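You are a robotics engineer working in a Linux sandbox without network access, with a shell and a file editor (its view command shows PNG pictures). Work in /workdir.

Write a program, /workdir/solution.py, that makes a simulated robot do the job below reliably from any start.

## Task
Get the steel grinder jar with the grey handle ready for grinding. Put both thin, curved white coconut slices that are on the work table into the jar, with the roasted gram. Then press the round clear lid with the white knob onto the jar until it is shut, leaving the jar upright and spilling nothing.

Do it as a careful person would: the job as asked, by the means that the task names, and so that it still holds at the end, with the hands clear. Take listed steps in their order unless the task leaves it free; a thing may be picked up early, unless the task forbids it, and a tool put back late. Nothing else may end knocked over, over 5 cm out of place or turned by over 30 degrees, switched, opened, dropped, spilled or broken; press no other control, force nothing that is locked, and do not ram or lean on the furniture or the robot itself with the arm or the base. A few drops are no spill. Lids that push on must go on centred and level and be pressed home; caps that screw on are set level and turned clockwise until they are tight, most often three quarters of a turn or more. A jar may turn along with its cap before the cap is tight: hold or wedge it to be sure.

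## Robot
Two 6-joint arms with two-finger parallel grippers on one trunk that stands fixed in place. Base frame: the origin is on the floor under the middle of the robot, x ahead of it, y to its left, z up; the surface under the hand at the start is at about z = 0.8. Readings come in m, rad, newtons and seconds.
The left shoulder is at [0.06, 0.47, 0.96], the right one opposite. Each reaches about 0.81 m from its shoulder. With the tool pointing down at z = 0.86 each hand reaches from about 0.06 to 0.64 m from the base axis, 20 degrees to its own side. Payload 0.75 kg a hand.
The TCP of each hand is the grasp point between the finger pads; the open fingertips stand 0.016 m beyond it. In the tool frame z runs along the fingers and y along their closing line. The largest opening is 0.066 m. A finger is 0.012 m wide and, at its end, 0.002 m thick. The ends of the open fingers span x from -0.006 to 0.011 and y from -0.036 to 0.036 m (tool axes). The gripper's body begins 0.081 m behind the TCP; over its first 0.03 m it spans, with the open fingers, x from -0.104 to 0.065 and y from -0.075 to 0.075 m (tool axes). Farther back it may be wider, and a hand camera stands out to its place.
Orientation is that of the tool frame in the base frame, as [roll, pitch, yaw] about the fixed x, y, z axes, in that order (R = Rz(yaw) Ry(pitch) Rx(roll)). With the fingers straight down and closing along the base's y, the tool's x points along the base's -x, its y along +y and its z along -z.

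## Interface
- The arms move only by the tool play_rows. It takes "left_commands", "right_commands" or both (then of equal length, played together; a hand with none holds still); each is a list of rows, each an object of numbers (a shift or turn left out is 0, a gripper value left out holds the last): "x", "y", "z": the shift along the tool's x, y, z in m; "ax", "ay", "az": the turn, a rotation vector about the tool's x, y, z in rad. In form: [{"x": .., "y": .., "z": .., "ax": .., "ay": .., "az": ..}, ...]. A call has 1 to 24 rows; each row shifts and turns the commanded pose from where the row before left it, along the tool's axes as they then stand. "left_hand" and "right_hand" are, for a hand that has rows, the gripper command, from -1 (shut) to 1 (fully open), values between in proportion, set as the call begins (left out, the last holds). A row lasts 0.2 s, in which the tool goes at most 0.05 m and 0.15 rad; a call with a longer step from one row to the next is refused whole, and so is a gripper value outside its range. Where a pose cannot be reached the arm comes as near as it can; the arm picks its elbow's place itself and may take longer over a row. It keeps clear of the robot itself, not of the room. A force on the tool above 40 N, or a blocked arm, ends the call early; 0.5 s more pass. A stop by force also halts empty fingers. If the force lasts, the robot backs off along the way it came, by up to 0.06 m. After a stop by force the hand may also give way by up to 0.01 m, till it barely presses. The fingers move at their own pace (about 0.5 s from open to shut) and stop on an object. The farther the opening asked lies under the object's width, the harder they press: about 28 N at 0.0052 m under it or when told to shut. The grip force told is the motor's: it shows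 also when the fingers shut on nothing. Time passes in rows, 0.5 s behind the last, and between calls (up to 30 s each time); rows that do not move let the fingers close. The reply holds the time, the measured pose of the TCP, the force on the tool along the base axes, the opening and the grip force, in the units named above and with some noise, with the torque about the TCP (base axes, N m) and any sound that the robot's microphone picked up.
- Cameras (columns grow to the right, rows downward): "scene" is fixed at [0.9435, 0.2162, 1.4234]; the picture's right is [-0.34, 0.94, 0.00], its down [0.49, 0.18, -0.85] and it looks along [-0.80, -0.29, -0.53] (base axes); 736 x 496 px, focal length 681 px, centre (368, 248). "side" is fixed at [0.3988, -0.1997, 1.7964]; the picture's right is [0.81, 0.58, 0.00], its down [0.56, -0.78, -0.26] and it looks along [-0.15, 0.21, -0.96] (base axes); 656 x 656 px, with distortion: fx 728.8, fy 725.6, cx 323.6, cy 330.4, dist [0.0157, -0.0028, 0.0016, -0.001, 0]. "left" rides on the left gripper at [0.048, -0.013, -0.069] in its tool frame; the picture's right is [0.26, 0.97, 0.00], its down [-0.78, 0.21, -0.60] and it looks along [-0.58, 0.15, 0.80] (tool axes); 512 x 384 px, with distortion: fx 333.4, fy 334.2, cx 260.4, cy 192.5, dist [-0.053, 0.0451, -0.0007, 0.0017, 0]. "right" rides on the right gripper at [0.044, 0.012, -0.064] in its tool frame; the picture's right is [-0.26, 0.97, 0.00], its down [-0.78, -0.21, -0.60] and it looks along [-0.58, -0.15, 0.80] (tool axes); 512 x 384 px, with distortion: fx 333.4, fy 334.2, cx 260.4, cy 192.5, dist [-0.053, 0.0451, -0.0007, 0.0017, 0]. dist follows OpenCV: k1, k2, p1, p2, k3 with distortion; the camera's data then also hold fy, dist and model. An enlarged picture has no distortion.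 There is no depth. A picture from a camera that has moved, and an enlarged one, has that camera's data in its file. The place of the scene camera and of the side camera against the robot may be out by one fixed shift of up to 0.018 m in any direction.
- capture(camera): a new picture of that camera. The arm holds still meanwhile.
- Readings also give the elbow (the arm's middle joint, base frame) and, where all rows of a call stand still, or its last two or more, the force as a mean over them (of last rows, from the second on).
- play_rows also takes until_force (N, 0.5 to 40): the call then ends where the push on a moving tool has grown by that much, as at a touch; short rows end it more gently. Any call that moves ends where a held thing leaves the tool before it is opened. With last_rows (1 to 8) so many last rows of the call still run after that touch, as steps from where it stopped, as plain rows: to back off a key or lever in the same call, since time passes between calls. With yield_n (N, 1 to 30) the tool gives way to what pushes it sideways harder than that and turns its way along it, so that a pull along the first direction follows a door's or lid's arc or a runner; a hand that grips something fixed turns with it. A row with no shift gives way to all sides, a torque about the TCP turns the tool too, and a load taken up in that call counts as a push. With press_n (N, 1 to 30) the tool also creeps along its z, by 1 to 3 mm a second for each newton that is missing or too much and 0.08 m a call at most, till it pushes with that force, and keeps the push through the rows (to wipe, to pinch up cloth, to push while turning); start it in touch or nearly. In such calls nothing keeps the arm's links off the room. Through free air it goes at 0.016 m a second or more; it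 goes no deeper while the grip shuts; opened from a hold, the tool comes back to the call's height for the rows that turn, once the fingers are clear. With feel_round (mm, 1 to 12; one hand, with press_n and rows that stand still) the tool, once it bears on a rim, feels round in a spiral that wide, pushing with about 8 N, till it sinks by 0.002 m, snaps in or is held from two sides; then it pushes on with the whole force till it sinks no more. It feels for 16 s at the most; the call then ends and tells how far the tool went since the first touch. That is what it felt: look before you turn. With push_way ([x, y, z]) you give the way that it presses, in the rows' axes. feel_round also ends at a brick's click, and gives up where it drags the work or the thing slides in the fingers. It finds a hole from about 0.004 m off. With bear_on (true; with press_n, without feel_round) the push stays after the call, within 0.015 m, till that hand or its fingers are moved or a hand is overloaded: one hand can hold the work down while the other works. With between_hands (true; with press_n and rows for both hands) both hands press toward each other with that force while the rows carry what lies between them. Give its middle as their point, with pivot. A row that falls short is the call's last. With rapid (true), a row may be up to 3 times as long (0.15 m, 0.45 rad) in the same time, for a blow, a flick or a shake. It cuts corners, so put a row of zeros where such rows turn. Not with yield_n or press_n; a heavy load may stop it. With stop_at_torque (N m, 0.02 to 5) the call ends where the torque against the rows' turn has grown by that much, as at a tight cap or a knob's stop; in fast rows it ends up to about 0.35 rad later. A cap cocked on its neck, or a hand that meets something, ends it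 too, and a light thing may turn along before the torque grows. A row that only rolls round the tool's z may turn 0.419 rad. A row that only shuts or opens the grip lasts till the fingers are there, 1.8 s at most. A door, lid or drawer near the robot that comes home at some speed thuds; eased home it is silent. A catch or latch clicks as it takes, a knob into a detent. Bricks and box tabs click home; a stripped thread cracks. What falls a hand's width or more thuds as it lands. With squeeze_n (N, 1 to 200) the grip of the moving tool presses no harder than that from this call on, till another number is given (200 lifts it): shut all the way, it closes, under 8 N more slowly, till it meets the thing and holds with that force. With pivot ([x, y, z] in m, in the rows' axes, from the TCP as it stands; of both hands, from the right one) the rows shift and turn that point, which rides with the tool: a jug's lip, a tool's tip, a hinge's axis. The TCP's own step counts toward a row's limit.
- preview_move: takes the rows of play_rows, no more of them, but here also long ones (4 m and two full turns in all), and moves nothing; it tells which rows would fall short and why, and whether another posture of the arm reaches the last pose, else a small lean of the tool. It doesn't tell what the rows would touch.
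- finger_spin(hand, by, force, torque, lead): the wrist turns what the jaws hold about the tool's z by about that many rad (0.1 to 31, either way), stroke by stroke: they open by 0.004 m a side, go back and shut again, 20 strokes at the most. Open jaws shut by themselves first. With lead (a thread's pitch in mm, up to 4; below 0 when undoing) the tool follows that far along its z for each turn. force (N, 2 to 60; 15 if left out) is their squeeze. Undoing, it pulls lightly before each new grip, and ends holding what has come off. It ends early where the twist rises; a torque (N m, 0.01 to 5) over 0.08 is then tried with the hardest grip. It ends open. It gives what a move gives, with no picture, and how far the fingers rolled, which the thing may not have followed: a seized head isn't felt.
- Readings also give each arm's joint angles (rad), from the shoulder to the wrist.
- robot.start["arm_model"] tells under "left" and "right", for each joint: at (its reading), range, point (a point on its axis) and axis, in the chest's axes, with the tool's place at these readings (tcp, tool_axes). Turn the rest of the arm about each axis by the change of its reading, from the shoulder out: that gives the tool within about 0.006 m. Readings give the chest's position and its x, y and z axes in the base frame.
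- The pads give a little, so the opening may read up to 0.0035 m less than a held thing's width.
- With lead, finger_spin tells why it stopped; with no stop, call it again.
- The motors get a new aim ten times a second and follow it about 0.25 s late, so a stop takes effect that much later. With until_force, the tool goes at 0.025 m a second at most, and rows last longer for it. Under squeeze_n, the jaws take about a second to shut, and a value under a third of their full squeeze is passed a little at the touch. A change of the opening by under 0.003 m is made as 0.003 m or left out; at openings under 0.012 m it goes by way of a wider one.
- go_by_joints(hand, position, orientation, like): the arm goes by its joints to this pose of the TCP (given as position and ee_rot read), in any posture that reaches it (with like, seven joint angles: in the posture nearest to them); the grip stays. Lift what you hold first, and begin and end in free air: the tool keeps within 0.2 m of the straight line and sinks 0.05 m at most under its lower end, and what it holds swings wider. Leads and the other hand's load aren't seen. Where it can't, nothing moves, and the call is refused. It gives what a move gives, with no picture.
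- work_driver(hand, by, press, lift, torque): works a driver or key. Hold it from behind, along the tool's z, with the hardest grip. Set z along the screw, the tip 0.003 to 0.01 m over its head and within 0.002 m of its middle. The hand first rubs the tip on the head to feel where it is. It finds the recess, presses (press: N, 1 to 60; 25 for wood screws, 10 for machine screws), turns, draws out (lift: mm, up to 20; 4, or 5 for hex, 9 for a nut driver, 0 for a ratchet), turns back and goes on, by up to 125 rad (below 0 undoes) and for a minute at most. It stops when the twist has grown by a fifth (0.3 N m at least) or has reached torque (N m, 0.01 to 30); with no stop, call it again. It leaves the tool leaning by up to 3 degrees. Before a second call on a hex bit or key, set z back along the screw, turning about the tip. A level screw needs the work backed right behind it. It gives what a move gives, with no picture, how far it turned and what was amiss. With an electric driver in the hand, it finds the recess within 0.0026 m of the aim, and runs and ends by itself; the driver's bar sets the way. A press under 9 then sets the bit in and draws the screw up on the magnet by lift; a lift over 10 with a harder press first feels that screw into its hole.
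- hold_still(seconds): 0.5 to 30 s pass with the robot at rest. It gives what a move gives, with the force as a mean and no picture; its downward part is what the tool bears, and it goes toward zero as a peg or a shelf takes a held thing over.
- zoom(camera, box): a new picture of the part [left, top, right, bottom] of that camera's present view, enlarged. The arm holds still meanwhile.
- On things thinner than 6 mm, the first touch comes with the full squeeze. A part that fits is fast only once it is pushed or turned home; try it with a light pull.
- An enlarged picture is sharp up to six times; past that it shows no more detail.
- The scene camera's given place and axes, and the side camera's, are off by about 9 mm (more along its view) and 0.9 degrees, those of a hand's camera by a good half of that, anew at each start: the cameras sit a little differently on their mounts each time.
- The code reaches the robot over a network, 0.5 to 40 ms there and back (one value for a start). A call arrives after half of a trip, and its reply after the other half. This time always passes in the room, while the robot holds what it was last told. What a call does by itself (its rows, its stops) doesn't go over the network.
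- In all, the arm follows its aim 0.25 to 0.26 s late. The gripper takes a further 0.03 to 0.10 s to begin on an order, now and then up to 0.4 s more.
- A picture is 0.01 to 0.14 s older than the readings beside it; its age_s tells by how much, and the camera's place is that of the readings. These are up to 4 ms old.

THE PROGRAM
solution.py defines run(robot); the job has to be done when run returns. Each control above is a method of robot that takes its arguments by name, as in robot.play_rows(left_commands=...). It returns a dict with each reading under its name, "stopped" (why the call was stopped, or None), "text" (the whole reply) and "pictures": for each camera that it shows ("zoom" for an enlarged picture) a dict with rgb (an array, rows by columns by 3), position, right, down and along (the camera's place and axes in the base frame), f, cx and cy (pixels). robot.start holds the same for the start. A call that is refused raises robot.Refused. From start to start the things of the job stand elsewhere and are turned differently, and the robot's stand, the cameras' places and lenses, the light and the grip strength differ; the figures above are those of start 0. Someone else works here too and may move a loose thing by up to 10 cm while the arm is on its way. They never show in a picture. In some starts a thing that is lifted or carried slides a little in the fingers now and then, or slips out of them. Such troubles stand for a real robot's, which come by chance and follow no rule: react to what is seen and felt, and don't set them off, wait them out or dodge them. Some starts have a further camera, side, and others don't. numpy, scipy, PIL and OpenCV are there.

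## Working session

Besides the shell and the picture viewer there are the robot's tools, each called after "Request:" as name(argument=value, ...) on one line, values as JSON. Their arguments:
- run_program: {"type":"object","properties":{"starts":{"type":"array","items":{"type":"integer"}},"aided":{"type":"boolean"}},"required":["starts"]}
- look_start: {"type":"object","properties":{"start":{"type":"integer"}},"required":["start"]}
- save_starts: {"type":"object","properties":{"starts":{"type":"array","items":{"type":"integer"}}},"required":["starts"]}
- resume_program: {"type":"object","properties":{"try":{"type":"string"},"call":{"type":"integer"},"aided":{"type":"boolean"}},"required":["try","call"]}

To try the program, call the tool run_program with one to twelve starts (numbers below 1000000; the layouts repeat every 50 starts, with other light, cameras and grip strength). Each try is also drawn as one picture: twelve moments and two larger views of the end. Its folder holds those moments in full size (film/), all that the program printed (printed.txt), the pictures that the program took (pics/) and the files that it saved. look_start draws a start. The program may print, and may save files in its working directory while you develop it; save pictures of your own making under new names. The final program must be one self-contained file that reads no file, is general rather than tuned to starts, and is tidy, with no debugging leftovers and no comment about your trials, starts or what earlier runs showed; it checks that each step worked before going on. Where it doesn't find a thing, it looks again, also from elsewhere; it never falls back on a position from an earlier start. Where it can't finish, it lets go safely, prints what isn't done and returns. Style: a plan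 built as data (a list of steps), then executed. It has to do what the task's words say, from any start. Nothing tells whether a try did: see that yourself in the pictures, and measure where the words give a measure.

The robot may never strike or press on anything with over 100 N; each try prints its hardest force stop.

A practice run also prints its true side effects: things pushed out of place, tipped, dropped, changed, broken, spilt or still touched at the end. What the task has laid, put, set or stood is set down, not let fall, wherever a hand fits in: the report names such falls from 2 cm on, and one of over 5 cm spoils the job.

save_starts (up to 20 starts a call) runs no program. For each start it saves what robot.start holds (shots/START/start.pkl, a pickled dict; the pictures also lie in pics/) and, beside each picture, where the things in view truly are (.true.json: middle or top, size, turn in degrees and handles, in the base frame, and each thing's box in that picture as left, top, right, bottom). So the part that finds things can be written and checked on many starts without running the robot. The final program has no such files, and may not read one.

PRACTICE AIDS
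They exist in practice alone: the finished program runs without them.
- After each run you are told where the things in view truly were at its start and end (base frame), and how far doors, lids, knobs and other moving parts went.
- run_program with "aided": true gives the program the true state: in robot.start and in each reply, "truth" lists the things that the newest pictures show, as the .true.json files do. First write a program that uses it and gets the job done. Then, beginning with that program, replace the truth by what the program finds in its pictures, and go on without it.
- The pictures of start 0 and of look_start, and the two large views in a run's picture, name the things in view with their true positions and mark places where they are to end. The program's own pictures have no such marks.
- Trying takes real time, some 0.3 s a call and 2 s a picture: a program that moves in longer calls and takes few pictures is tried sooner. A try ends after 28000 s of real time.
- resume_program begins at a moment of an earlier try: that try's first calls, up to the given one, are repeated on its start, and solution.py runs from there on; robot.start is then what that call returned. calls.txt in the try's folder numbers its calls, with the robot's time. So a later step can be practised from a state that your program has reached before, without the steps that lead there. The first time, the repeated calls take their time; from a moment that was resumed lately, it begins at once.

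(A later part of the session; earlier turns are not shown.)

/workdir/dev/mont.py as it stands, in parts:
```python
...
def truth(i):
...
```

```bash
cd /workdir && cat dev/src/6_plan.py; cat dev/dbg.py; cat dev/build.sh; cat dev/vl.py
```

```text
# ------------------------------------------------------------------------ choosing hand poses

PITCHES = np.radians([0, -10, 10, -20, 20, -30, 30])
HEADINGS = np.radians(np.arange(0, 360, 15))
NO_POINTS = np.zeros((0, 3))
SLICE_OPENING = 0.022
SLICE_SQUEEZE = 7      # a slice breaks in the full squeeze
LID_OPENING = 0.055
KNOB = np.array([0.0, 0.0, 0.045])      # where the TCP grips the lid, from the lid's foot


@dataclass
class Option:
    """A pose of the hand for some purpose; the more awkward, the more it costs."""
    cost: float
    pose: np.ndarray
    pitch: float = 0.0


@dataclass
class Load:
    """A thing in the fingers."""
    pitch: float
    foot: np.ndarray        # the point that it stands on, in the tool frame
    points: np.ndarray      # its outline, in the tool frame


def hand_surface(opening):
    """Points all over the fingers, the camera and the gripper's body."""
    sections = [finger_corners(side, opening).reshape(-1, 4, 3) for side in (-1, 1)]
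    fingers = [np.linspace(finger[:-1], finger[1:], 6).reshape(-1, 3) for finger in sections]
    body = box(np.linspace(-0.104, 0.065, 15), np.linspace(-0.075, 0.075, 13), (-0.081, -0.1))
    camera = box(np.linspace(0.025, 0.075, 5), np.linspace(-0.04, 0.04, 7), (-0.05, -0.065))
    return np.vstack(fingers + [body, camera])


def clearance(points, jar, lid=None):
    """The least distance from these points to the jar and the lid."""
    def over(sideways, upward):
        return np.hypot(np.maximum(sideways, 0), np.maximum(upward, 0)).min()

    x, y, z = place(np.linalg.inv(jar), points).T
    radius = np.hypot(x, y)
    least = min(over(np.abs(radius - 0.056) - 0.004, z - 0.104), over(radius - 0.066, z - 0.04),
                over(np.maximum(np.abs(x - 0.089) - 0.036, np.abs(y) - 0.016), z - 0.113))
    if lid is not None:
        x, y, z = place(np.linalg.inv(lid), points).T
        least = min(least, over(np.hypot(x, y) - 0.06, z - 0.02), over(np.hypot(x, y) - 0.016, z - 0.047))
    return least


def slice_grasps(arc, pitch):
    """Grasps across a slice, with the fingertips on the table."""
    for way, flip, skew, roll in product((0.0, -0.006, 0.006, -0.012, 0.012), (0.0, np.pi),
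                                         np.radians([0, -15, 15]), np.radians([0, -5, 5, -10, 10])):
        point, heading = arc.at(way)
        lift = 0.005 * abs(np.sin(pitch)) + (SLICE_OPENING / 2 + 0.002) * abs(np.sin(roll))
        cost = 5 * abs(pitch) + 20 * abs(roll) + 120 * abs(way) + 6 * abs(skew)
        yield Option(cost, hand_pose(point + UP * lift, heading + flip + skew, pitch, roll, FINGERTIP), pitch)


def slice_drops(jar, held_pitch, taken):
    """Poses that hold a slice just over the gram, if possible beside the `taken` spots."""
    taken = cKDTree(place(jar, np.vstack([taken, np.zeros(3)]))[:, :2])
    for heading, (ahead, aside) in product(HEADINGS, product((0.0, -0.007, 0.007), (0.0, -0.014, 0.014))):
        point = np.r_[jar[:2, 3], GRAM + 0.015] + ahead * direction(heading) + aside * direction(heading + np.pi / 2)
        line = point + np.linspace(-0.02, 0.02, 9)[:, None] * direction(heading)
        overlap = np.mean(taken.query(line[:, :2])[0] < 0.012)
        for pitch, roll in product(PITCHES[np.abs(PITCHES - held_pitch) < np.radians(25)], np.radians([0, -10, 10])):
            cost = 2 * abs(pitch) + 3 * abs(pitch - held_pitch) + 4 * abs(roll) + 3 * overlap
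            yield Option(cost, hand_pose(point, heading, pitch, roll, FINGERTIP), pitch)


def knob_grasps(lid, pitch):
    """Grasps on the knob of a lid at this pose; leaning toward the camera spoils its view."""
    for heading in HEADINGS:
        yield Option(3 * abs(pitch) + 10 * max(pitch, 0), lid @ hand_pose(KNOB, heading, pitch, point=(0.002, 0, 0)), pitch)


def viewpoints(target, distance, slant, pitch):
    """Poses from which the hand's camera sees a target at this distance and slant from above."""
    for heading in HEADINGS:
        eye = target + distance * (UP * np.cos(slant) - direction(heading) * np.sin(slant))
        yield Option(distance * 10 + slant * 5, hand_pose(eye, heading, pitch, point=CAMERA), pitch)


def cheapest(arm, options, body, jar, lid=None):
    """The cheapest option that an arm can come down to with `body` clear of jar and lid, or None."""
    twist, ranked = arm.twist(arm.pose), []
    for option in options:
        stretch = np.linalg.norm(arm.wrist(option.pose) + UP * 0.02)
        if stretch < WRIST_REACH - 0.003 and abs(arm.twist(option.pose)) < 2.9:
            strain = 40 * max(stretch - 0.565, 0) + 0.2 * abs(arm.twist(option.pose) - twist)
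            ranked.append(Option(option.cost + strain, option.pose, option.pitch))
    ranked.sort(key=lambda option: option.cost)
    best = None
    for option in ranked:
        if best and option.cost >= best.cost:
            break
        if clearance(place(option.pose, body), jar, lid) > 0.005:
            way = arm.way_up(option.pose)
            room = clearance(np.vstack([place(pose, body) for pose in way]), jar, lid)
            option.cost += 400 * max(0.014 - room, 0)
            if room > 0.005 and (not best or option.cost < best.cost):
                if arm.joints_for(way[0]) is not None and arm.joints_for(way[-1]) is not None:
                    best = option
    return best


# ==== dev wrapper
import pickle, time
np.set_printoptions(linewidth=200, suppress=True, precision=4)
_LOG=open('log.txt','w'); _V=[]; _ST={'truth':None,'last':{},'t':0}
def _log(*a): print('%6.1f #%d'%(_ST['t'],_ST.get('n',0)),*a,file=_LOG,flush=True)
def _mm(x): return (np.asarray(x)*1e3).round(1)
def _wrap(cls,name,post):
    f=getattr(cls,name) if cls else globals()[name]
    def g(*a,**k):
        t=time.process_time()
        try: r=f(*a,**k)
        except Trouble as e: _log('!!',name,e); raise
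        post(r,time.process_time()-t,*a,**k); return r
    if cls: setattr(cls,name,g)
    else: globals()[name]=g
def _truth(rep):
    for t in rep.get('truth') or []:
        if t['name'] in('coconut slice','jar spindle','grinder jar lid'):
            k=t['name']+str(t.get('size',[0])[0] if t['name']=='coconut slice' else ''); c=np.array(t['centre']); o=_ST['last'].get(k)
            if o is None or np.abs(o[0]-c).max()>0.0009 or o[1]!=t.get('tilt'):
                _ST['last'][k]=(c,t.get('tilt')); _log('      truth',k,c,t.get('tilt'),t.get('yaw'))
def _note(r,dt,arm,rep):
    _ST['t']=rep['t']; ex=[l for l in rep['text'].split('\n') if not l.startswith(('left','right','chest','t:','stops so far','stopped'))]
    _log('    ',arm.name[0],_mm(arm.pose[:3,3]),'F',arm.force,'w',arm.opening,'g',rep[arm.name+'_finger_force'],rep.get('stopped') or '',ex or ''); _truth(rep)
_wrap(Arm,'note',_note)
def _look(v,dt,job,arm,points=None):
    v.truth=dict(_ST['last']); _V.append(v); _log('look',len(_V)-1,arm.name,'' if points is None else 'zoom %.1f'%(v.lens[0,0]/333),'matched',getattr(job.table,'matched',None),'touch',_mm(gap(arm.modelled(arm.joints,arm.errors),arm.pose)))
_wrap(Job,'look',_look)

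_wrap(Job,'calibrate',lambda r,dt,job:(_V.extend(r),_log('calib %.1fs'%dt,job.table.links,np.round(np.percentile(job.table.misses,[50,100]),2))))
_wrap(Job,'survey',lambda r,dt,job:_log('survey %.1fs'%dt,'jar',_mm(job.jar[:2,3]),round(np.degrees(np.arctan2(job.jar[1,0],job.jar[0,0]))),'lid',_mm(job.lid[:3,3]),[(_mm(a.middle[:2]).tolist(),_mm([a.radius,a.length,a.width]).tolist(),round(a.paleness,2)) for a in job.slices]))
_wrap(Job,'choose_pick',lambda r,dt,job,*a:_log('pick %.1fs'%dt,r[0].name,_mm(r[1].pose[:3,3]),'pitch',round(np.degrees(r[1].pitch)),'roll',round(np.degrees(r[1].pose[2,1])),'twist %.1f cost %.1f'%(r[0].twist(r[1].pose),r[1].cost)))
_wrap(Job,'bring',lambda r,dt,job,arm,*a:_log('bring %.1fs'%dt,None if r is None else (_mm(r[:3,3]-job.jar[:3,3]),'pitch',round(-np.degrees(np.arcsin(r[2,0]))),'roll',round(np.degrees(r[2,1])),'twist %.1f'%arm.twist(r))))
_wrap(Job,'check_jar',lambda r,dt,job,*a:_log('jar',r,_mm(job.jar[:2,3])))
_wrap(Job,'count_slices',lambda r,dt,job:_log('count',job.loaded,len(job.taken)*2.5))
_wrap(Job,'held_lid',lambda r,dt,job,arm:_log('held lid',_mm(r[:3,3]-job.jar[:3,3]),np.degrees(r[:2,2]).round(2),'in hand',_mm(job.lid_in_hand[:3,3]),np.degrees(job.lid_in_hand[:2,2]).round(2)))
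_wrap(Job,'press',lambda r,dt,job,arm:_log('pressed',job.snapped,arm.force))
_wrap(Job,'set_down',lambda r,dt,job,arm:_log('set down'))
_wrap(Arm,'lower',lambda r,dt,arm,p,*a:_log('lowered',_mm(gap(p,arm.pose))))
_wrap(None,'shows_slice',lambda r,dt,*a:_log('shows',r))
_wrap(None,'fit_band',lambda r,dt,v,b,p,free=2,*a:_log('  fit',len(v),'jar' if b is JAR_RIM else 'lid',free,None if r is None else (_mm(r[:3,3]),np.degrees(r[:2,2]).round(2))))
_sij=slices_in_jar
def slices_in_jar(view,jar):
    n,sp=_sij(view,jar); view.jar=jar
    t=sum(1 for k,(c,_) in _ST['last'].items() if k.startswith('coconut') and apart(c,jar[:3,3])<0.055 and 0.85<c[2]<0.9)
    view.count=t if _ST['last'] else None
    _log('in jar: seen',n,'true',view.count,'WRONG' if _ST['last'] and n!=t else '')
    return (t if _ST['last'] and _TRUE_COUNT else n),sp
_TRUE_COUNT=True
_run=run
_REPLAY=None   # (run, call)
class _Proxy:
    def __init__(self,robot):
        self._r=robot; self.Refused=robot.Refused; self.start=robot.start; self.queue=[]
        if _REPLAY:
            D=pickle.load(open(f'/workdir/runs/{_REPLAY[0]}/replies.pkl','rb')); self.start=D[0]; self.queue=D[1:_REPLAY[1]+1]
        self.rec=[self.start]
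    def __getattr__(self,name):
        def call(**k):
            r=self.queue.pop(0) if self.queue else getattr(self._r,name)(**k)
            self.rec.append(r); _ST['n']=len(self.rec)-1
            if name in('capture','zoom'): _truth(r)
            return r
        return call
def run(robot):
    robot=_Proxy(robot); t0=time.time()
    try: _run(robot)
    finally:
        _log('real time',time.time()-t0,time.strftime('%H:%M:%S'))
        pickle.dump(robot.rec,open('replies.pkl','wb'))
        pickle.dump(dict(survey=[],extra=[dict(v.__dict__,rgb=v.rgb.astype('u1')) for v in _V],truth=robot.start.get('truth')),open('views.pkl','wb'))
#!/bin/bash
# no arg: final; "dbg": with logging wrapper; further args: more files appended
cd /workdir; cat dev/src/*.py > solution.py; for f in "$@"; do cat dev/$f.py >> solution.py; done; python3 -c "import ast;ast.parse(open('solution.py').read())"
import sys,glob,pickle; sys.path.insert(0,'/workdir/dev')
src=''.join(open(f).read() for f in sorted(glob.glob('/workdir/dev/src/*.py')))
exec(compile(src,'src','exec'))
from mont import grid as mgrid, save, truth
np.set_printoptions(linewidth=200,suppress=True,precision=4)
def mk(d):
    v=View.__new__(View); v.__dict__.update(d); v.rgb=v.rgb.astype('f4'); return v
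def loadv(run):
    D=pickle.load(open(f'/workdir/runs/{run}/views.pkl','rb'))
    return [mk(d) for d in D['survey']],[mk(d) for d in D['extra']],D['truth']
def u8(a): return np.ascontiguousarray(np.clip(a,0,255).astype('u1'))
def draw(im,v,pts,col=(255,0,0),sc=1):
    for u in v.pixels(pts):
        if abs(u).max()<5000: cv2.circle(im,tuple(np.round((u+0.5)*sc-0.5).astype(int).tolist()),0,col,-1)
def circ(c,r,z,n=120): return direction(np.linspace(0,2*np.pi,n,endpoint=False))*r+[c[0],c[1],z]
```

```bash
cd /workdir && cat dev/src/7_job.py
```

```text
# ----------------------------------------------------------------------------------- the job

# Poses of the left hand for looking over the table (x, y, z, heading and pitch in degrees);
# the right hand mirrors them.
SURVEY = ((0.20, 0.27, 1.10, -15, -12), (0.22, 0.08, 1.08, -15, -12), (0.38, 0.36, 1.08, -105, -10),
          (0.36, 0.20, 1.00, -95, 0), (0.50, 0.22, 1.02, 175, -10), (0.34, 0.04, 1.00, 70, -5))
SURVEY_SHIFTS = ((0.0, 0.0), (0.0, -0.03), (0.0, 0.05))     # for looking again from elsewhere
SPARE_SPOTS = tuple(product(np.arange(0.28, 0.47, 0.02), np.arange(-0.26, 0.27, 0.02)))
AROUND_RIM = cylinder((0.08, 0.09), (0.07, 0.15))
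HANDOVER_COST = 15.0
EMPTY = 0.0007      # the opening under which the fingers hold nothing


class Job:
    """What is known of the things, and the actions that the plan is made of."""

    def __init__(self, robot):
        self.robot = robot
        self.arms = [Arm(robot, name) for name in ("left", "right")]
        self.table = None
        self.misses = 0                 # surveys in a row that did not find everything
        self.jar = self.lid = None      # poses of their feet
        self.lid_in_hand = None
        self.slices = []                # those on the table
        self.loaded = 0                 # the slices seen in the jar
        self.taken = NO_POINTS          # the spots in the jar that these cover
        self.snapped = False            # the lid has been heard to go home
        self.shut = False               # it has also been seen to sit right
        self.parked = False

    def other(self, arm):
        return self.arms[arm is self.arms[0]]

    # Looking.

    def look(self, arm, points=None):
        """A picture from a hand. A whole one is placed by the table's grain, and refines the hand's pose."""
        view = arm.capture(points)
        view.mask_fingers()
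        modelled = view.hand
        if points is None and self.table.settle(view):
            arm.touch_up = view.hand @ np.linalg.inv(modelled)
        else:
            view.hand, view.pose = arm.touch_up @ view.hand, arm.touch_up @ view.pose
        return view

    def watch(self, worker):
        """An enlarged picture of the jar's top from the hand that isn't working."""
        return self.look(self.other(worker), place(self.jar, AROUND_RIM))

    def sweep(self, arm, take):
        """Pictures of the table from all round, each made by take()."""
        ahead, aside = SURVEY_SHIFTS[self.misses % len(SURVEY_SHIFTS)]
        views = []
        for x, y, z, heading, pitch in SURVEY:
            arm.move(hand_pose([x + ahead, arm.side * (y + aside), z], arm.side * np.radians(heading), np.radians(pitch)))
            views.append(take())
        arm.park()
        return views

    def calibrate(self):
        """Calibrates both arms on their first sweeps, and gives the pictures of these."""
        shots = []
        for arm in self.arms:
            views = self.sweep(arm, arm.capture)
            find_mount(arm, views)
            for view in views:
                arm.locate(view)
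                view.mask_fingers()
                shots.append((arm, view))
        self.table = TableMap(shots)
        return [view for _, view in shots]

    def survey(self):
        """Finds the jar, the lid and the slices anew."""
        for arm in self.arms:
            arm.park()
            arm.grip(OPEN)
        if self.table is None:
            views = self.calibrate()
        else:
            views = [view for arm in self.arms for view in self.sweep(arm, lambda: self.look(arm))]
        self.misses += 1
        self.slices = []
        area = Grid(WORK_AREA, 0.002)
        jar, self.lid = find_jar(views, area), find_standing(views, LID_RING, area)
        if self.lid is None and self.jar is not None:
            self.lid = find_standing(views, LID_RING, Grid.around(self.jar[:2, 3], 0.06, 0.002), TABLE + SEAT, 5)
            jar = self.jar if jar is None and self.lid is not None else jar
        if jar is None or self.lid is None:
            raise Trouble(f"the {'jar' if jar is None else 'lid'} is not in sight")
        self.jar = jar
        if self.loaded < 2:
            hidden = place(jar, JAR_BODY), place(jar, JAR_HANDLE), place(self.lid, LID_BODY)
            self.slices = find_slices(views, Grid(WORK_AREA, 0.001), hidden)
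            self.count_slices()
        if len(self.slices) + self.loaded >= 2:
            self.misses = 0

    def look_down(self, target):
        """Brings the hand that gets there best to look straight down on a target; gives that arm."""
        options = [option for slant, pitch in ((0, -25), (6, -20), (12, -10))
                   for option in viewpoints(target, 0.23, np.radians(slant), np.radians(pitch))]
        choices = [(cheapest(arm, options, hand_surface(OPEN), self.jar), arm) for arm in self.arms]
        choices = [(option.cost + 3 * apart(arm.pose[:3, 3], target), option, arm) for option, arm in choices if option]
        if not choices:
            raise Trouble("no hand can look into the jar")
        _, option, arm = min(choices, key=lambda choice: choice[0])
        self.post_watcher(arm, option.pose[:3, 3])
        arm.grip(OPEN)
        arm.travel(option.pose)
        return arm

    def count_slices(self):
        for _ in range(3):
            arm = self.look_down(np.r_[self.jar[:2, 3], GRAM])
            if self.check_jar(arm):
                view = self.look(arm, place(self.jar, cylinder((0.06, GRAM - TABLE))))
                self.loaded, self.taken = slices_in_jar(view, self.jar)
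                return
        raise Trouble("the jar does not stay put")

    def post_watcher(self, worker, *places):
        """Brings the other hand to where it sees the jar and keeps off the worker at these places."""
        watcher, rim = self.other(worker), self.jar[:3, 3] + UP * 0.1
        options = [option for distance, slant, pitch in ((0.4, 49, 20), (0.47, 49, 20), (0.5, 58, 28))
                   for option in viewpoints(rim, distance, np.radians(slant), np.radians(pitch))
                   if all(apart(option.pose[:3, 3], spot) > 0.22 and watcher.side * (option.pose[1, 3] - spot[1]) > 0.15
                          for spot in (rim,) + places)]
        for option in options:
            option.cost += 3 * apart(option.pose[:3, 3], watcher.pose[:3, 3]) - 8 * watcher.side * (option.pose[1, 3] - rim[1])
        choice = cheapest(watcher, options, hand_surface(OPEN), self.jar)
        if choice is None:
            watcher.park()
        elif np.abs(gap(watcher.pose, choice.pose)).max() > 0.05:
            watcher.travel(choice.pose)
            self.look(watcher)

    def check_jar(self, worker):
        """Measures the jar anew with both hands' cameras; tells whether it has stayed where it was."""
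        before, own = self.jar, self.look(worker)
        jar = fit_band([own, self.watch(worker)], JAR_RIM, before)
        if jar is None or apart(jar[:3, 3], before[:3, 3]) > 0.004:
            views = [own, self.look(self.other(worker))]
            centre = search_band(views, JAR_RIM, Grid.around(before[:2, 3], 0.12, 0.002))[0]
            views[1] = self.look(self.other(worker), AROUND_RIM + np.r_[centre, TABLE])
            jar = find_jar(views, Grid.around(centre, 0.01, 0.002))
        if jar is None:
            raise Trouble("the jar is no longer in sight")
        self.jar = jar
        return apart(jar[:3, 3], before[:3, 3]) < 0.004

    # Picking up and putting down.

    def choose_pick(self, grasps, goals, opening, lid):
        """The arm and the grasp by which a thing is best brought to its goal, or else handed over."""
        body, plans = hand_surface(opening), []
        for pitch, arm in product(PITCHES, self.arms):
            least = min([plan[0] for plan in plans], default=np.inf)
            grasp = cheapest(arm, (option for option in grasps(pitch) if option.cost < least), body, self.jar, lid)
            if grasp and grasp.cost < least:
                goal = cheapest(arm, goals(pitch), body, self.jar)
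                plans.append((grasp.cost + (goal.cost if goal else HANDOVER_COST), arm, grasp))
        if not plans:
            raise Trouble("no hand can get at it")
        return min(plans, key=lambda plan: plan[0])[1:]

    def approach(self, arm, grasp, opening, height):
        """Brings the open hand to `height` over a grasp, and gives its picture from there."""
        self.post_watcher(arm, grasp.pose[:3, 3])
        arm.rise()
        arm.grip(opening)
        arm.travel(grasp.pose)
        arm.move(arm.way_up(grasp.pose)[5], 0.03)
        if self.lid[2, 3] < TABLE + SEAT / 2 and not self.check_jar(arm):
            raise Trouble("the jar has been moved")
        arm.move(arm.way_up(grasp.pose)[3], 0.02)
        arm.move(arm.raised(grasp.pose, height), 0.02)
        return self.look(arm)

    def take(self, arm, grasp, squeeze, widths, foot, points):
        """Shuts the fingers on a thing of a width between `widths`, and lifts it once it lies still in them."""
        arm.grip(0.0, squeeze)
        if not widths[0] < arm.opening < widths[1]:
            width = arm.opening
            self.let_go(arm)
            raise Trouble(f"the fingers closed to {width * 1000:.0f} mm")
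        to_tool = np.linalg.inv(arm.pose)
        arm.load = Load(grasp.pitch, place(to_tool, foot), place(to_tool, points))
        arm.move(arm.raised(arm.pose, 0.014), 0.012, within=0.004)
        arm.wait(4.0)
        self.check_load(arm)
        arm.rise()
        self.check_load(arm)

    @staticmethod
    def check_load(arm):
        if arm.opening < EMPTY:
            arm.load = None
            raise Trouble("it has slipped from the fingers")

    @staticmethod
    def let_go(arm):
        arm.grip(np.clip(arm.opening + 0.012, 0.018, OPEN))
        arm.load = None
        arm.rise()

    def bring(self, arm, goals, body, height):
        """Carries the load to `height` over the best of goals() at the jar, wherever that now is.

        Gives that goal, or None if the arm reaches none.
        """
        for _ in range(3):
            goal = cheapest(arm, goals(), body, self.jar)
            if goal is None:
                return None
            self.post_watcher(arm)
            arm.travel(goal.pose)
            arm.move(arm.raised(goal.pose, height), 0.02)
            self.check_load(arm)
            before = self.jar
            if self.check_jar(arm):
                return shifted(goal.pose, self.jar[:3, 3] - before[:3, 3])
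        raise Trouble("the jar does not stay put")

    def set_down(self, arm):
        """Puts the load on a free spot of the table, within reach of the arm nearest to the jar."""
        shoulder = min((each.shoulder for each in self.arms), key=lambda point: apart(point, self.jar[:3, 3]))
        options = []
        for x, y in SPARE_SPOTS:
            spot = np.array([x, y, TABLE])
            room = clearance(LID_BODY + spot, self.jar, self.lid)
            if room > 0.015 and all(apart(spot, arc.middle) > 0.1 for arc in self.slices):
                cost = 50 * max(apart(spot, shoulder), 0.48) + 50 * max(0.06 - room, 0) + apart(spot, arm.pose[:3, 3])
                options += [Option(cost, hand_pose(spot, heading, arm.load.pitch, point=arm.load.foot))
                            for heading in HEADINGS]
        spot = cheapest(arm, options, np.vstack([hand_surface(arm.opening), arm.load.points]), self.jar, self.lid)
        if spot is None:
            raise Trouble("there is no free spot to put it down")
        self.other(arm).park()
        arm.travel(spot.pose)
        arm.move(arm.raised(spot.pose, 0.02), 0.02)
        self.look(arm)
        arm.lower(shifted(spot.pose, -UP * 0.002))
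        arm.ease()
        self.let_go(arm)

    def free_hands(self):
        """Puts down whatever is held, and takes the hands up."""
        for arm in self.arms:
            if arm.load is not None and (arm.opening < EMPTY or self.snapped):
                self.let_go(arm)
            arm.rise()
            if arm.load is not None:
                self.set_down(arm)

    # The slices.

    def load_slice(self):
        """Brings one slice from the table onto the gram."""
        if not self.slices:
            raise Trouble("no slice is in sight on the table")
        arc = self.slices.pop(0)
        arm, grasp = self.choose_pick(lambda pitch: slice_grasps(arc, pitch),
                                      lambda pitch: slice_drops(self.jar, pitch, self.taken), SLICE_OPENING, self.lid)
        if not shows_slice(self.approach(arm, grasp, SLICE_OPENING, 0.028), arc):
            raise Trouble("the slice is no longer where it was")
        if arm.lower(shifted(grasp.pose, -UP * 0.001)) > 0.005:
            raise Trouble("a finger has landed on something")
        outline = np.array([arc.at(way)[0] for way in np.linspace(-0.55, 0.55, 11) * arc.length])
        self.take(arm, grasp, SLICE_SQUEEZE, (EMPTY, 0.014), place(arm.pose, FINGERTIP) - UP * 0.007, outline + UP * 0.003)

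        body = np.vstack([hand_surface(SLICE_OPENING), arm.load.points])
        drop = self.bring(arm, lambda: slice_drops(self.jar, grasp.pitch, self.taken), body, 0.07)
        if drop is None:
            return self.set_down(arm)
        arm.move(arm.raised(drop, 0.05), 0.012, within=0.003)
        arm.move(arm.raised(drop, 0.015), 0.012)
        if arm.lower(drop, 0.005) > 0.006:
            raise Trouble("the hand does not get down to the gram")
        if not self.check_jar(arm):
            raise Trouble("the jar has been moved")
        self.let_go(arm)
        self.count_slices()

    # The lid.

    def held_lid(self, arm):
        """The lid's pose: its tilt as the other hand sees it, its place as this one does."""
        own, other = self.look(arm), self.watch(arm)
        lid = fit_band([own, other], LID_RING, own.hand @ self.lid_in_hand, 5, (0.012, 0.005, 0.002))
        if lid is None:
            raise Trouble("the lid does not show in the fingers")
        for view, free in ((other, 5), (own, 3)):
            refined = fit_band([view], LID_RING, lid, free, (0.003, 0.002))
            lid = lid if refined is None else refined
        self.lid_in_hand = np.linalg.inv(own.hand) @ lid
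        return lid

    def seated_hand(self, arm, shift):
        """The hand's pose, turned as little as may be, that puts the lid level on the jar."""
        lid = arm.pose @ self.lid_in_hand
        change = np.r_[self.jar[:3, 3] + UP * SEAT + shift - lid[:3, 3], np.cross(lid[:3, 2], UP)]
        return nudge(change, lid[:3, 3]) @ arm.pose

    def press(self, arm):
        """Presses straight down, harder and harder, until the lid snaps home."""
        start = arm.pose
        for _ in range(14):
            if arm.snapped or arm.force[2] > 30:
                break
            arm.move(shifted(start, UP * (arm.pose[2, 3] - start[2, 3] - 0.004)), 0.012)
        self.snapped = arm.snapped

    def close_jar(self):
        """Takes the lid by its knob, sets it on the jar and presses it home."""
        def seats(pitch):
            return knob_grasps(frame(position=self.jar[:3, 3] + UP * SEAT), pitch)

        arm, grasp = self.choose_pick(lambda pitch: knob_grasps(self.lid, pitch), seats, LID_OPENING, None)
        lid = fit_band([self.approach(arm, grasp, LID_OPENING, 0.03)], LID_RING, self.lid, 3)
        if lid is None:
            raise Trouble("the lid is no longer where it was")
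        grasp.pose = shifted(grasp.pose, lid[:3, 3] - self.lid[:3, 3])
        if arm.lower(grasp.pose) > 0.003:
            raise Trouble("a finger has landed on something")
        arm.move(grasp.pose, 0.012, within=0.0015)
        self.lid_in_hand, self.lid = np.linalg.inv(arm.pose) @ lid, None
        self.take(arm, grasp, FULL_SQUEEZE, (0.022, 0.035), lid[:3, 3], place(lid, LID_BODY))

        shift = np.zeros(3)
        arm.snapped = False
        for _ in range(4):
            if self.bring(arm, lambda: seats(grasp.pitch), hand_surface(arm.opening), 0.04) is None:
                return self.set_down(arm)
            for height in (0.02, 0.01):
                self.held_lid(arm)
                arm.move(shifted(self.seated_hand(arm, shift), UP * height), 0.012, within=0.002)
            self.held_lid(arm)
            if arm.lower(shifted(self.seated_hand(arm, shift), -UP * 0.002), 0.002) < 0.005:
                self.press(arm)
            arm.ease()
            if self.snapped:
                break
            shift = shift + 0.03 * np.r_[self.held_lid(arm)[:2, 2], 0.0].clip(-0.04, 0.04)
        else:
            raise Trouble("the lid does not go home")
        self.lid = arm.pose @ self.lid_in_hand
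        self.let_go(arm)
        self.check_lid()

    def check_lid(self):
        arm = self.look_down(self.lid[:3, 3] - UP * 0.04)
        lid = fit_band([self.look(arm), self.watch(arm)], LID_RING, self.lid, 5)
        self.shut = self.snapped and lid is not None and tilt_of(lid) < 0.04 and lid[2, 3] < TABLE + SEAT + 0.002

    def clear_hands(self):
        for arm in self.arms:
            arm.park()
        self.parked = True


@dataclass(frozen=True)
class Step:
    name: str
    act: object
    done: object
    tries: int


PLAN = [
    Step("find the jar, its lid and the slices", Job.survey, lambda job: job.lid is not None and job.slices, 4),
    Step("put the first slice into the jar", Job.load_slice, lambda job: job.loaded >= 1, 6),
    Step("put the second slice into the jar", Job.load_slice, lambda job: job.loaded >= 2, 6),
    Step("press the lid shut", Job.close_jar, lambda job: job.shut, 6),
    Step("take the hands clear", Job.clear_hands, lambda job: job.parked, 2),
]


def carry_out(job, step):
    """Tries a step until its check holds; before each further try, looks at everything anew."""
    for attempt in range(step.tries):
        try:
            if attempt:
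                job.free_hands()
                job.survey()
            if not step.done(job):
                step.act(job)
            if step.done(job):
                return True
        except (Trouble, job.robot.Refused) as trouble:
            print(f"{step.name}: {trouble}")
    return False


def run(robot):
    job = Job(robot)
    for index, step in enumerate(PLAN):
        if not carry_out(job, step):
            for tidy_up in (job.free_hands, job.clear_hands):
                try:
                    tidy_up()
                except (Trouble, robot.Refused) as trouble:
                    print(f"while stopping: {trouble}")
            print("Not done: " + "; ".join(later.name for later in PLAN[index:]) + ".")
            return
    print("Done: both slices are in the jar and its lid is shut.")
```

View /workdir/start0/pics/000_scene.png

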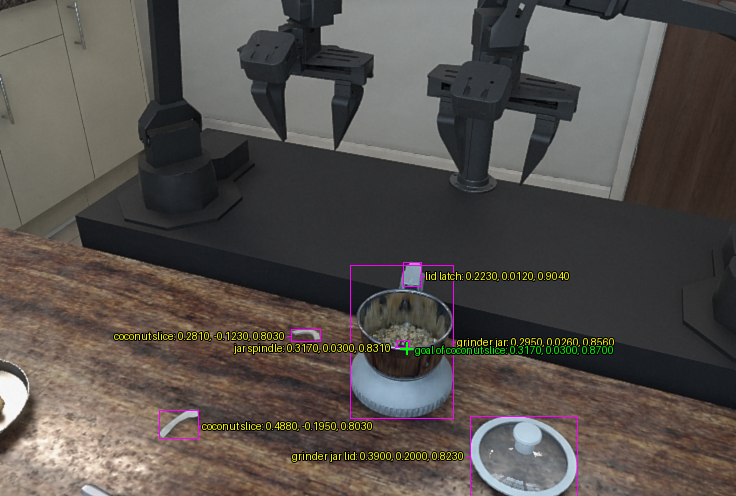

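```bash
cd /workdir && cat dev/e9.py; ls runs/028_start0 runs/019_start0; cat runs/019_start0/printed.txt; grep -v "^.\{13,17\}    [lr] " runs/019_start2/log.txt | head -150
```

```text
def _exp(robot):
    job=Job(robot); job.count_slices=lambda:None; job.survey()
    L,R=job.arms
    L.grip(0.022)
    R.travel(hand_pose([0.36,-0.30,1.08],np.pi/2,0.3)); job.look(R)
    for p in (35,58): R.move(hand_pose([0.36,-0.17,1.12],np.pi/2,np.radians(p),point=CAMERA))
    for h in (45,0,-45,-90,-135,-180):
        try: L.move(hand_pose([0.36,0.2,1.06],np.radians(h)))
        except Trouble as e: print(h,e); continue
        job.look(L); v=job.look(R,place(L.pose,box((-.12,.12),(-.12,.12),(-.15,.02)))); v.other=L.pose.copy()
    L.park(); R.move(hand_pose([0.36,-0.30,1.08],np.pi/2,0.3))
    arm=R
    arc=min(job.slices,key=lambda a:a.radius)
    trials=[(0,0,0,0),(0,0,0,0),(5,0,0,0),(0,0,12,0),(-5,0,0,0),(0,10,0,0),(0,0,-12,15),(10,0,0,0),(0,-15,0,0),(-10,0,0,0),(0,0,0,-15),(0,20,0,0)]
    for k,(pitch,roll,way,skew) in enumerate(trials):
        w=[]
        try:
            p,r=np.radians([pitch,roll]); point,heading=arc.at(way*1e-3)
            lift=0.005*abs(np.sin(p))+(SLICE_OPENING/2+0.002)*abs(np.sin(r))
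            opts=[Option(0,hand_pose(point+UP*lift,heading+f+np.radians(skew),p,r,FINGERTIP),p) for f in (0,np.pi)]
            g=cheapest(arm,opts,hand_surface(SLICE_OPENING),job.jar,job.lid)
            arm.grip(SLICE_OPENING)
            if k==0: arm.travel(g.pose); arm.move(arm.raised(g.pose,0.08))
            arm.move(arm.raised(g.pose,0.028),0.03); job.look(arm)
            arm.lower(shifted(g.pose,-UP*0.001)); z=[arm.pose[2,3]]; f=[arm.force[2]]; arm.ease(); f.append(arm.force[2]); z.append(arm.pose[2,3])
            arm.grip(0,SLICE_SQUEEZE); w=[(arm.opening,arm.squeeze)]; z.append(arm.pose[2,3])
            arm.move(arm.raised(arm.pose,0.014),0.012); w.append((arm.opening,arm.squeeze))
            arm.wait(4); w.append((arm.opening,arm.squeeze))
            if k==0:
                arm.move(hand_pose([0.36,-0.24,TABLE+0.02],0.3,point=FINGERTIP))
            arm.lower(shifted(arm.pose,UP*(0.822-arm.pose[2,3])),0.006)
            res='ok'
        except Trouble as e: res='FAIL '+str(e)[40:90]
        print(k,trials[k],res,_mm(z),f,[(round(a*1e3,1),b) for a,b in w],_ST['n'])
        arm.grip(0.04)
        here=arm.pose[:3,3]
        arm.move(arm.raised(arm.pose,0.07),0.03)
        f=find_slices([job.look(arm)],Grid.around(here[:2],0.05,0.001),[place(job.jar,JAR_BODY)])
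        if not f: print('lost'); break
        arc=f[0]; _log('arc',arc)
_run=_exp
runs/019_start0:
calls.txt
film
film.png
log.txt
pics
printed.txt
solution.py
views.pkl

runs/028_start0:
calls.txt
film
film.png
log.txt
pics
printed.txt
replies.pkl
solution.py
views.pkl
press the lid shut: the left arm was stopped in row 5 (left hand): the force on the tool passed its limit at 40 N (the readings are from after the stop); the commanded pose is now the measured one
Done: both slices are in the jar and its lid is shut.
   0.0      l [ 263.8  121.8 1139.8] F [ 1.2  0.1 -0.7] w 0.066  
   0.0       truth coconut slice0.052 [ 0.428 -0.155  0.803] 34 -58.0
   0.0       truth coconut slice0.043 [ 0.305 -0.11   0.803] 8 -114.0
   0.0       truth jar spindle [0.364 0.002 0.831] None None
   0.0       truth grinder jar lid [0.39  0.15  0.823] 0 -90.0
   0.0      r [ 268.3 -110.9 1098.2] F [ 0.9 -0.7 -0.6] w 0.066  
   5.4      l [ 259.4  482.7 1082.2] F [ 9.  -1.   7.1] w 0.066  
   7.0      l [ 258.1  502.1 1081.1] F [ 5.9 -0.3  8.1] w 0.066  
   9.1      l [ 258.   502.2 1080.8] F [4.9 0.  5.1] w 0.066  
  14.5      r [ 260.  -480.3 1081.5] F [10.8  1.1  7.8] w 0.066  
  16.0      r [ 257.6 -500.6 1080.5] F [5.5 1.3 4.3] w 0.066  
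  18.1      r [ 257.6 -500.6 1080.4] F [5.6 0.6 2.7] w 0.066  
  23.3      l [ 197.8  267.8 1095.2] F [-4.9  8.3 -8.5] w 0.066  
  25.9      l [ 220.6   80.8 1078.4] F [ -8.3  16.1 -10. ] w 0.066  
  31.3      l [ 342.4  283.1 1079.2] F [ 8.2 -6.1  2.6] w 0.066  
  34.4      l [ 380.9  358.5 1082.1] F [13.3 -7.5  7. ] w 0.066  
  37.2      l [359.8 202.3 997.4] F [-9.   9.3 -1.8] w 0.066  
  42.6      l [ 498.   216.2 1018.9] F [-18.    9.5  -6.9] w 0.066  
  48.1      l [ 448.4  156.8 1012.9] F [-6.2  6.9 -2.1] w 0.066  
  53.4      l [ 358.3   59.3 1003.7] F [-12.6  16.5  -6.2] w 0.066  
  56.8      l [ 340.5   40.8 1000.5] F [-6.6 10.8 -2.4] w 0.066  
  62.2      l [ 289.9  338.9 1052.4] F [ 9.6 -6.5  2.5] w 0.066  
  66.1      l [ 256.5  502.8 1080.3] F [ 4.3 -0.9 -4.7] w 0.066  
  71.4      r [ 200.6 -268.7 1096.7] F [-5.8 -9.3 -9.4] w 0.066  
  74.0      r [ 219.4  -78.6 1077.7] F [ -8.6 -18.6 -11.6] w 0.066  
  79.5      r [ 339.7 -282.7 1079.1] F [12.3  9.8  7.7] w 0.066  
  82.6      r [ 378.8 -358.4 1083.8] F [11.9  6.7  6.4] w 0.066  
  85.4      r [ 359.9 -202.7  995.5] F [-10.3 -11.4  -2.7] w 0.066  
  90.8      r [ 499.1 -216.8 1018.5] F [-19.4 -11.2  -8.7] w 0.066  
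  96.2      r [ 450.3 -157.7 1013.4] F [1.2 0.5 1.3] w 0.066  
 101.5      r [ 360.1  -60.7 1003.1] F [-12.6 -17.7  -7.7] w 0.066  
 104.9      r [ 342.5  -40.5 1000.5] F [-12.8 -19.   -8.1] w 0.066  
 110.3      r [ 290.6 -335.5 1052.3] F [10.3  6.9  4.5] w 0.066  
 114.2      r [ 254.2 -500.  1077.2] F [ 4.7 -0.3 -0.3] w 0.066  
 114.2 calib 6.0s 45 [0.74 9.52]
 114.2   fit 12 jar 2 (array([367.8,   2.8, 800. ]), array([0., 0.]))
 114.2   fit 12 lid 2 (array([392.2, 148.6, 800. ]), array([0., 0.]))
 124.8      r [ 306.3 -220.1 1113.6] F [-8.2 -8.3 -8.3] w 0.066  
 124.8 look 12 right  matched 518 touch [-0.  -0.5 -0.6  2.2 -1.2  0.1]
 127.5      l [ 257.8  498.6 1078.2] F [1.3 0.2 0.9] w 0.066  
 132.8      l [ 315.8  184.1 1022.5] F [-6.4  9.4 -4.1] w 0.066  
 136.8      l [341.9  -5.9 999.6] F [-6.9 16.8 -3.3] w 0.066  
 136.8 look 13 left  matched 555 touch [ 1.5  1.8  0.7  0.8 -2.4  1. ]
 136.8 look 14 right zoom 3.1 matched 555 touch [-0.  -0.5 -0.6  2.2 -1.2  0.1]
 136.8   fit 2 jar 2 (array([367.4,   3. , 800. ]), array([0., 0.]))
 136.8 jar True [367.4   3. ]
 136.8 look 15 left zoom 2.1 matched 555 touch [ 1.5  1.8  0.7  0.8 -2.4  1. ]
 136.8 in jar: seen 0 true 0 
 136.8 count 0 0.0
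 136.8 pick 0.6s right [ 428.5 -156.1  816. ] pitch 0 roll 0 twist -1.6 cost 0.4
 143.3      l [ 366.5  241.5 1115.5] F [-0.3 -0.5 -7.2] w 0.066  
 144.1      l [ 366.4  241.4 1115.8] F [ 1.8 -1.7 -5.7] w 0.066  
 144.1 look 16 left  matched 376 touch [-0.3 -0.4 -0.8 -1.6 -3.3  0.1]
 147.0      r [ 307.7 -217.8 1113.9] F [3.  0.8 5.1] w 0.0222  
 152.4      r [ 415.4 -164.4 1000.4] F [-15.1 -13.1  -7.1] w 0.0222  
 154.3      r [ 426.7 -158.6  989.6] F [-16.5 -14.4  -8.6] w 0.0222  
 155.5      r [ 430.9 -154.7  963. ] F [4.3 2.8 6.5] w 0.0222  
 155.5 look 17 right  matched 420 touch [-1.4  1.   0.4 -0.1  0.2  0.6]
 155.5 look 18 left zoom 3.1 matched 420 touch [-0.3 -0.4 -0.8 -1.6 -3.3  0.1]
 155.5   fit 2 jar 2 (array([368.1,   2.6, 800. ]), array([0., 0.]))
 155.5 jar True [368.1   2.6]
 157.9      r [ 427.9 -155.3  904.3] F [2.6 4.1 6. ] w 0.0222  
 159.6      r [ 429.1 -156.   842.3] F [1.3 1.2 5.7] w 0.0222  
 159.6 look 19 right  matched 69 touch [-1.7  1.1  1.7 -1.4  0.3  0.6]
 159.6 shows True
 161.1      r [ 428.8 -155.6  827.2] F [3.6 3.2 6.3] w 0.0222  
 162.1      r [ 427.5 -155.2  824.3] F [2.6 1.9 5.9] w 0.0222  
 163.0      r [ 428.4 -156.5  821.3] F [2.4 4.1 6. ] w 0.0222  
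 164.0      r [ 428.5 -157.2  818.1] F [3.7 1.2 5.3] w 0.0222  
 164.9      r [ 429.1 -155.8  815.4] F [4.4 1.6 4.6] w 0.0222  
 164.9 lowered [ 0.6  0.3  0.4  2.4 -0.6 -5.9]
 168.5      r [ 428.6 -156.   815.1] F [2.9 2.5 8.2] w 0.0063  
 168.5       truth coconut slice0.052 [ 0.425 -0.156  0.805] 5 -58.0
 170.4      r [ 426.2 -157.8  825.7] F [ 0.8  0.1 -7.8] w 0.0063  
 170.4       truth coconut slice0.052 [ 0.423 -0.158  0.816] 5 -58.0
 171.6      r [ 428.1 -156.3  828.5] F [-0.8 -1.5 -6.9] w 0.0063  
 171.6       truth coconut slice0.052 [ 0.425 -0.157  0.819] 5 -58.0
 176.1      r [ 429.2 -155.   830.6] F [ 2.   1.6 -6.5] w 0.0063  
 176.1       truth coconut slice0.052 [ 0.426 -0.155  0.821] 5 -58.0
 178.1      r [ 428.  -155.7  880.8] F [-1.8 -2.5 -8.8] w 0.0063  
 178.1       truth coconut slice0.052 [ 0.425 -0.156  0.871] 5 -58.0
 180.4      r [ 428.9 -154.   990.2] F [-1.7 -1.8 -9.3] w 0.0063  
 180.4       truth coconut slice0.052 [ 0.426 -0.155  0.981] 6 -58.0
 183.8      r [374.2   6.2 996.1] F [-11.8 -18.7  -6.2] w 0.0063  
 183.8       truth coconut slice0.052 [0.371 0.007 0.987] 15 -39.0
 185.3      r [377.3  11.2 956.9] F [3.4 4.5 7.6] w 0.0063  
 185.3       truth coconut slice0.052 [0.375 0.012 0.948] 15 -38.0
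 185.3 look 20 right  matched 184 touch [-0.9 -1.2  0.2 -1.6  1.1 -1.7]
 185.3       truth coconut slice0.052 [0.374 0.012 0.948] 15 -38.0
 185.3 look 21 left zoom 3.1 matched 184 touch [-0.3 -0.4 -0.8 -1.6 -3.3  0.1]
 185.3   fit 2 jar 2 (array([368.2,   2.6, 800. ]), array([0., 0.]))
 185.3 jar True [368.2   2.6]
 185.3 bring 0.6s (array([ 8.2,  8.2, 84.8]), 'pitch', 0, 'roll', 10, 'twist -1.5')
 187.2      r [375.6  10.4 933.9] F [2.7 4.3 6.1] w 0.0063  
 187.2       truth coconut slice0.052 [0.372 0.014 0.926] 15 -38.0
 189.0      r [376.9  10.7 898. ] F [5.4 5.9 5.4] w 0.0063  
 189.0       truth coconut slice0.052 [0.373 0.014 0.89 ] 15 -38.0
 189.9      r [376.3  11.4 895.5] F [3.  3.1 5.7] w 0.0063  
 189.9       truth coconut slice0.052 [0.372 0.015 0.888] 15 -38.0
 190.9      r [375.7  11.4 887.8] F [2.8 3.6 5.1] w 0.0063  
 190.9       truth coconut slice0.052 [0.372 0.015 0.88 ] 15 -39.0
 191.8      r [375.5  11.2 886. ] F [0.3 1.2 5.8] w 0.0063  
 191.8       truth coconut slice0.052 [0.372 0.015 0.878] 15 -38.0
 192.8      r [375.9  11.2 883.6] F [-2.8 -2.7  4.1] w 0.0063  
 192.8       truth coconut slice0.052 [0.372 0.015 0.876] 15 -38.0
 192.8 lowered [-0.5  0.3 -1.2 -1.8  0.3  4.3]
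 192.8 look 22 right  matched 0 touch [-0.9 -1.3  0.2 -1.6  1.1 -1.7]
 192.8 look 23 left zoom 3.1 matched 0 touch [-0.3 -0.4 -0.8 -1.6 -3.3  0.1]
 192.8   fit 2 jar 2 (array([367.8,   2.3, 800. ]), array([0., 0.]))
 192.8 jar True [367.8   2.3]
 195.3      r [376.1  10.9 881.9] F [ -8.6 -10.3   0.2] w 0.0183  
 195.3       truth coconut slice0.052 [0.373 0.018 0.859] 54 -45.0
 197.5      r [375.    8.4 912.8] F [-2.1 -2.9 -9.2] w 0.0183  
 197.5       truth coconut slice0.052 [0.373 0.019 0.859] 53 -45.0
 199.4      r [375.1   5.8 996.8] F [ -2.7  -4.8 -10.1] w 0.0183  
 202.0      r [375.5   6.2 998.8] F [ 3.9  5.1 -3.2] w 0.066  
 205.2      r [ 370.   -11.4 1008. ] F [18.2 20.7  5.6] w 0.066  
 205.2       truth coconut slice0.052 [0.373 0.019 0.859] 51 -46.0
 205.2 look 24 right  matched 590 touch [-0.2 -0.8  0.3  0.3 -0.4  1.8]
 205.2 look 25 left zoom 3.1 matched 590 touch [-0.3 -0.4 -0.8 -1.6 -3.3  0.1]
 205.2   fit 2 jar 2 (array([368. ,   2.8, 800. ]), array([0., 0.]))
 205.2 jar True [368.    2.8]
 205.2 look 26 right zoom 2.3 matched 590 touch [-0.2 -0.8  0.3  0.3 -0.4  1.8]
 205.2 in jar: seen 1 true 1 
 205.2 count 1 442.5
 205.2 pick 1.9s right [ 310.8 -117.5  817.8] pitch 20 roll 0 twist -0.2 cost 2.1
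 209.9      r [ 370.7  -11.5 1009.1] F [6.5 8.1 0. ] w 0.0219  
 215.3      r [ 314.  -113.6 1005.1] F [10.6 13.   4.1] w 0.0219  
 216.8      r [ 311.3 -118.9 1006.4] F [ 9.5 13.7  4.8] w 0.0219  
 218.2      r [ 309.6 -117.9  969.9] F [2.1 2.4 7.9] w 0.0219  
 218.2 look 27 right  matched 270 touch [-0.5 -0.2  0.8  2.4 -1.9 -0.2]
 218.2 look 28 left zoom 3.1 matched 270 touch [-0.3 -0.4 -0.8 -1.6 -3.3  0.1]
 218.2   fit 2 jar 2 (array([368. ,   2.7, 800. ]), array([0., 0.]))
 218.2 jar True [368.    2.7]
 220.3      r [ 310.6 -116.1  910.8] F [1.1 2.9 6.6] w 0.0219  
 222.3      r [ 312.2 -116.5  846.3] F [1.9 3.5 7.1] w 0.0219  
 222.3 look 29 right  matched 105 touch [-0.7 -0.4  2.1  1.1  0.4  0. ]
 222.3 shows True
 223.9      r [ 310.6 -119.4  828.1] F [2.9 3.3 7.2] w 0.0219  
 224.9      r [ 309.6 -118.2  823.3] F [-7.1 -9.6  4. ] w 0.0219  
 224.9       truth coconut slice0.052 [0.373 0.019 0.859] 50 -46.0
 225.8      r [ 310.6 -117.2  821.2] F [ -5.3 -10.1   4. ] w 0.0219  
 226.8      r [ 310.9 -117.8  817.3] F [-4.7 -6.8  5.7] w 0.0219  
 226.8       truth coconut slice0.052 [0.373 0.018 0.858] 49 -46.0
 226.8 lowered [ 0.1 -0.3  0.5 -3.3  2.1 -7.8]
 229.9      r [ 311.2 -116.5  817.6] F [-2.2 -4.1  4.2] w 0.0066  
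 229.9       truth coconut slice0.043 [ 0.305 -0.109  0.803] 12 -118.0
 231.8      r [ 310.2 -117.7  830.4] F [2.6 3.1 0.5] w 0.0 stopped in row 5 (right hand): the held thing left the tool; the commanded pose is now the measured one ['stopped in row 5 (right hand): the held thing left the tool; the commanded pose is now the measured one']
 231.8       truth coconut slice0.052 [0.373 0.018 0.858] 48 -46.0
 231.8       truth coconut slice0.043 [ 0.305 -0.11   0.803] 7 -110.0
```

```bash
cd /workdir && cat dev/mont.py; python3 - <<'E'
import sys; sys.path.insert(0,'dev')
from mont import truth
import json
print(json.dumps(truth(0),indent=0)[:3000])
E
```

```text
import pickle, numpy as np, cv2, json, sys, os
def load(i): return pickle.load(open(f'/workdir/shots/{i}/start.pkl','rb'))
def truth(i):
    out={}
    L=[]
    for c in ['scene','side','left','right']:
        f=f'/workdir/shots/{i}/pics/000_{c}.true.json'
        if os.path.exists(f):
            for t in json.load(open(f))['things']:
                if not any(u['name']==t['name'] and u['centre']==t['centre'] for u in L): L.append(t)
    return L
def grid(ims,cols,sc=1.0):
    ims=[cv2.resize(a,None,fx=sc,fy=sc,interpolation=cv2.INTER_AREA if sc<1 else cv2.INTER_CUBIC) if sc!=1 else a for a in ims]
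    h=max(a.shape[0] for a in ims); w=max(a.shape[1] for a in ims)
    rows=(len(ims)+cols-1)//cols
    M=np.zeros((rows*h,cols*w,3),np.uint8)
    for k,a in enumerate(ims):
        r,c=divmod(k,cols); M[r*h:r*h+a.shape[0],c*w:c*w+a.shape[1]]=a
    return M
def save(n,a): cv2.imwrite(n,cv2.cvtColor(a,cv2.COLOR_RGB2BGR))
if __name__=='__main__':
    for i in range(30):
        s=load(i); T=truth(i)
        print(i,list(s['pictures']), np.round(s['pictures']['scene']['position'],2), s['pictures']['scene']['f'], 'L',s['left_position'],'chest',s['chest position'])
        for t in T:
            if t['name'] in('jar spindle','lid latch') : print('     ',t['name'],t['centre'],t.get('axis')); continue
            print('     ',t['name'],t['centre'],t.get('size'),t.get('yaw'),t.get('tilt'),t.get('foot_top_z'))
[
{
"name": "coconut slice",
"centre": [
0.488,
-0.195,
0.803
],
"size": [
0.052,
0.018,
0.01
],
"yaw": -31.0,
"tilt": 34,
"foot_top_z": [
0.793,
0.812
],
"box": [
159,
410,
198,
438
]
},
{
"name": "grinder jar",
"centre": [
0.295,
0.026,
0.856
],
"size": [
0.177,
0.131,
0.112
],
"yaw": 11.0,
"tilt": 0,
"foot_top_z": [
0.8,
0.912
],
"handles": [
[
0.216,
0.01,
0.855
]
],
"box": [
350,
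265,
453,
418
]
},
{
"name": "coconut slice",
"centre": [
0.281,
-0.123,
0.803
],
"size": [
0.043,
0.024,
0.005
],
"yaw": 107.0,
"tilt": 8,
"foot_top_z": [
0.797,
0.808
],
"box": [
291,
329,
320,
341
]
},
{
"name": "lid latch",
"centre": [
0.223,
0.012,
0.904
],
"handles": [
[
0.208,
0.009,
0.903
]
],
"moves": "slides",
"axis": [
0.98,
0.2,
0.0
],
"now": 0.0,
"shut_open": [
0.0,
0.009
],
"box": [
403,
262,
421,
286
]
},
{
"name": "jar spindle",
"centre": [
0.317,
0.03,
0.831
],
"moves": "turns",
"axis": [
0.0,
0.0,
1.0
],
"pivot": [
0.317,
0.03,
0.8
],
"now": -0.0,
"shut_open": [
0.0,
360.0
],
"box": [
397,
340,
409,
347
]
},
{
"name": "grinder jar lid",
"centre": [
0.39,
0.2,
0.823
],
"size": [
0.119,
0.119,
0.047
],
"yaw": -90.0,
"tilt": 0,
"foot_top_z": [
0.8,
0.847
],
"handles": [
[
0.39,
0.2,
0.838
]
],
"box": [
470,
416,
577,
496
]
}
]
```

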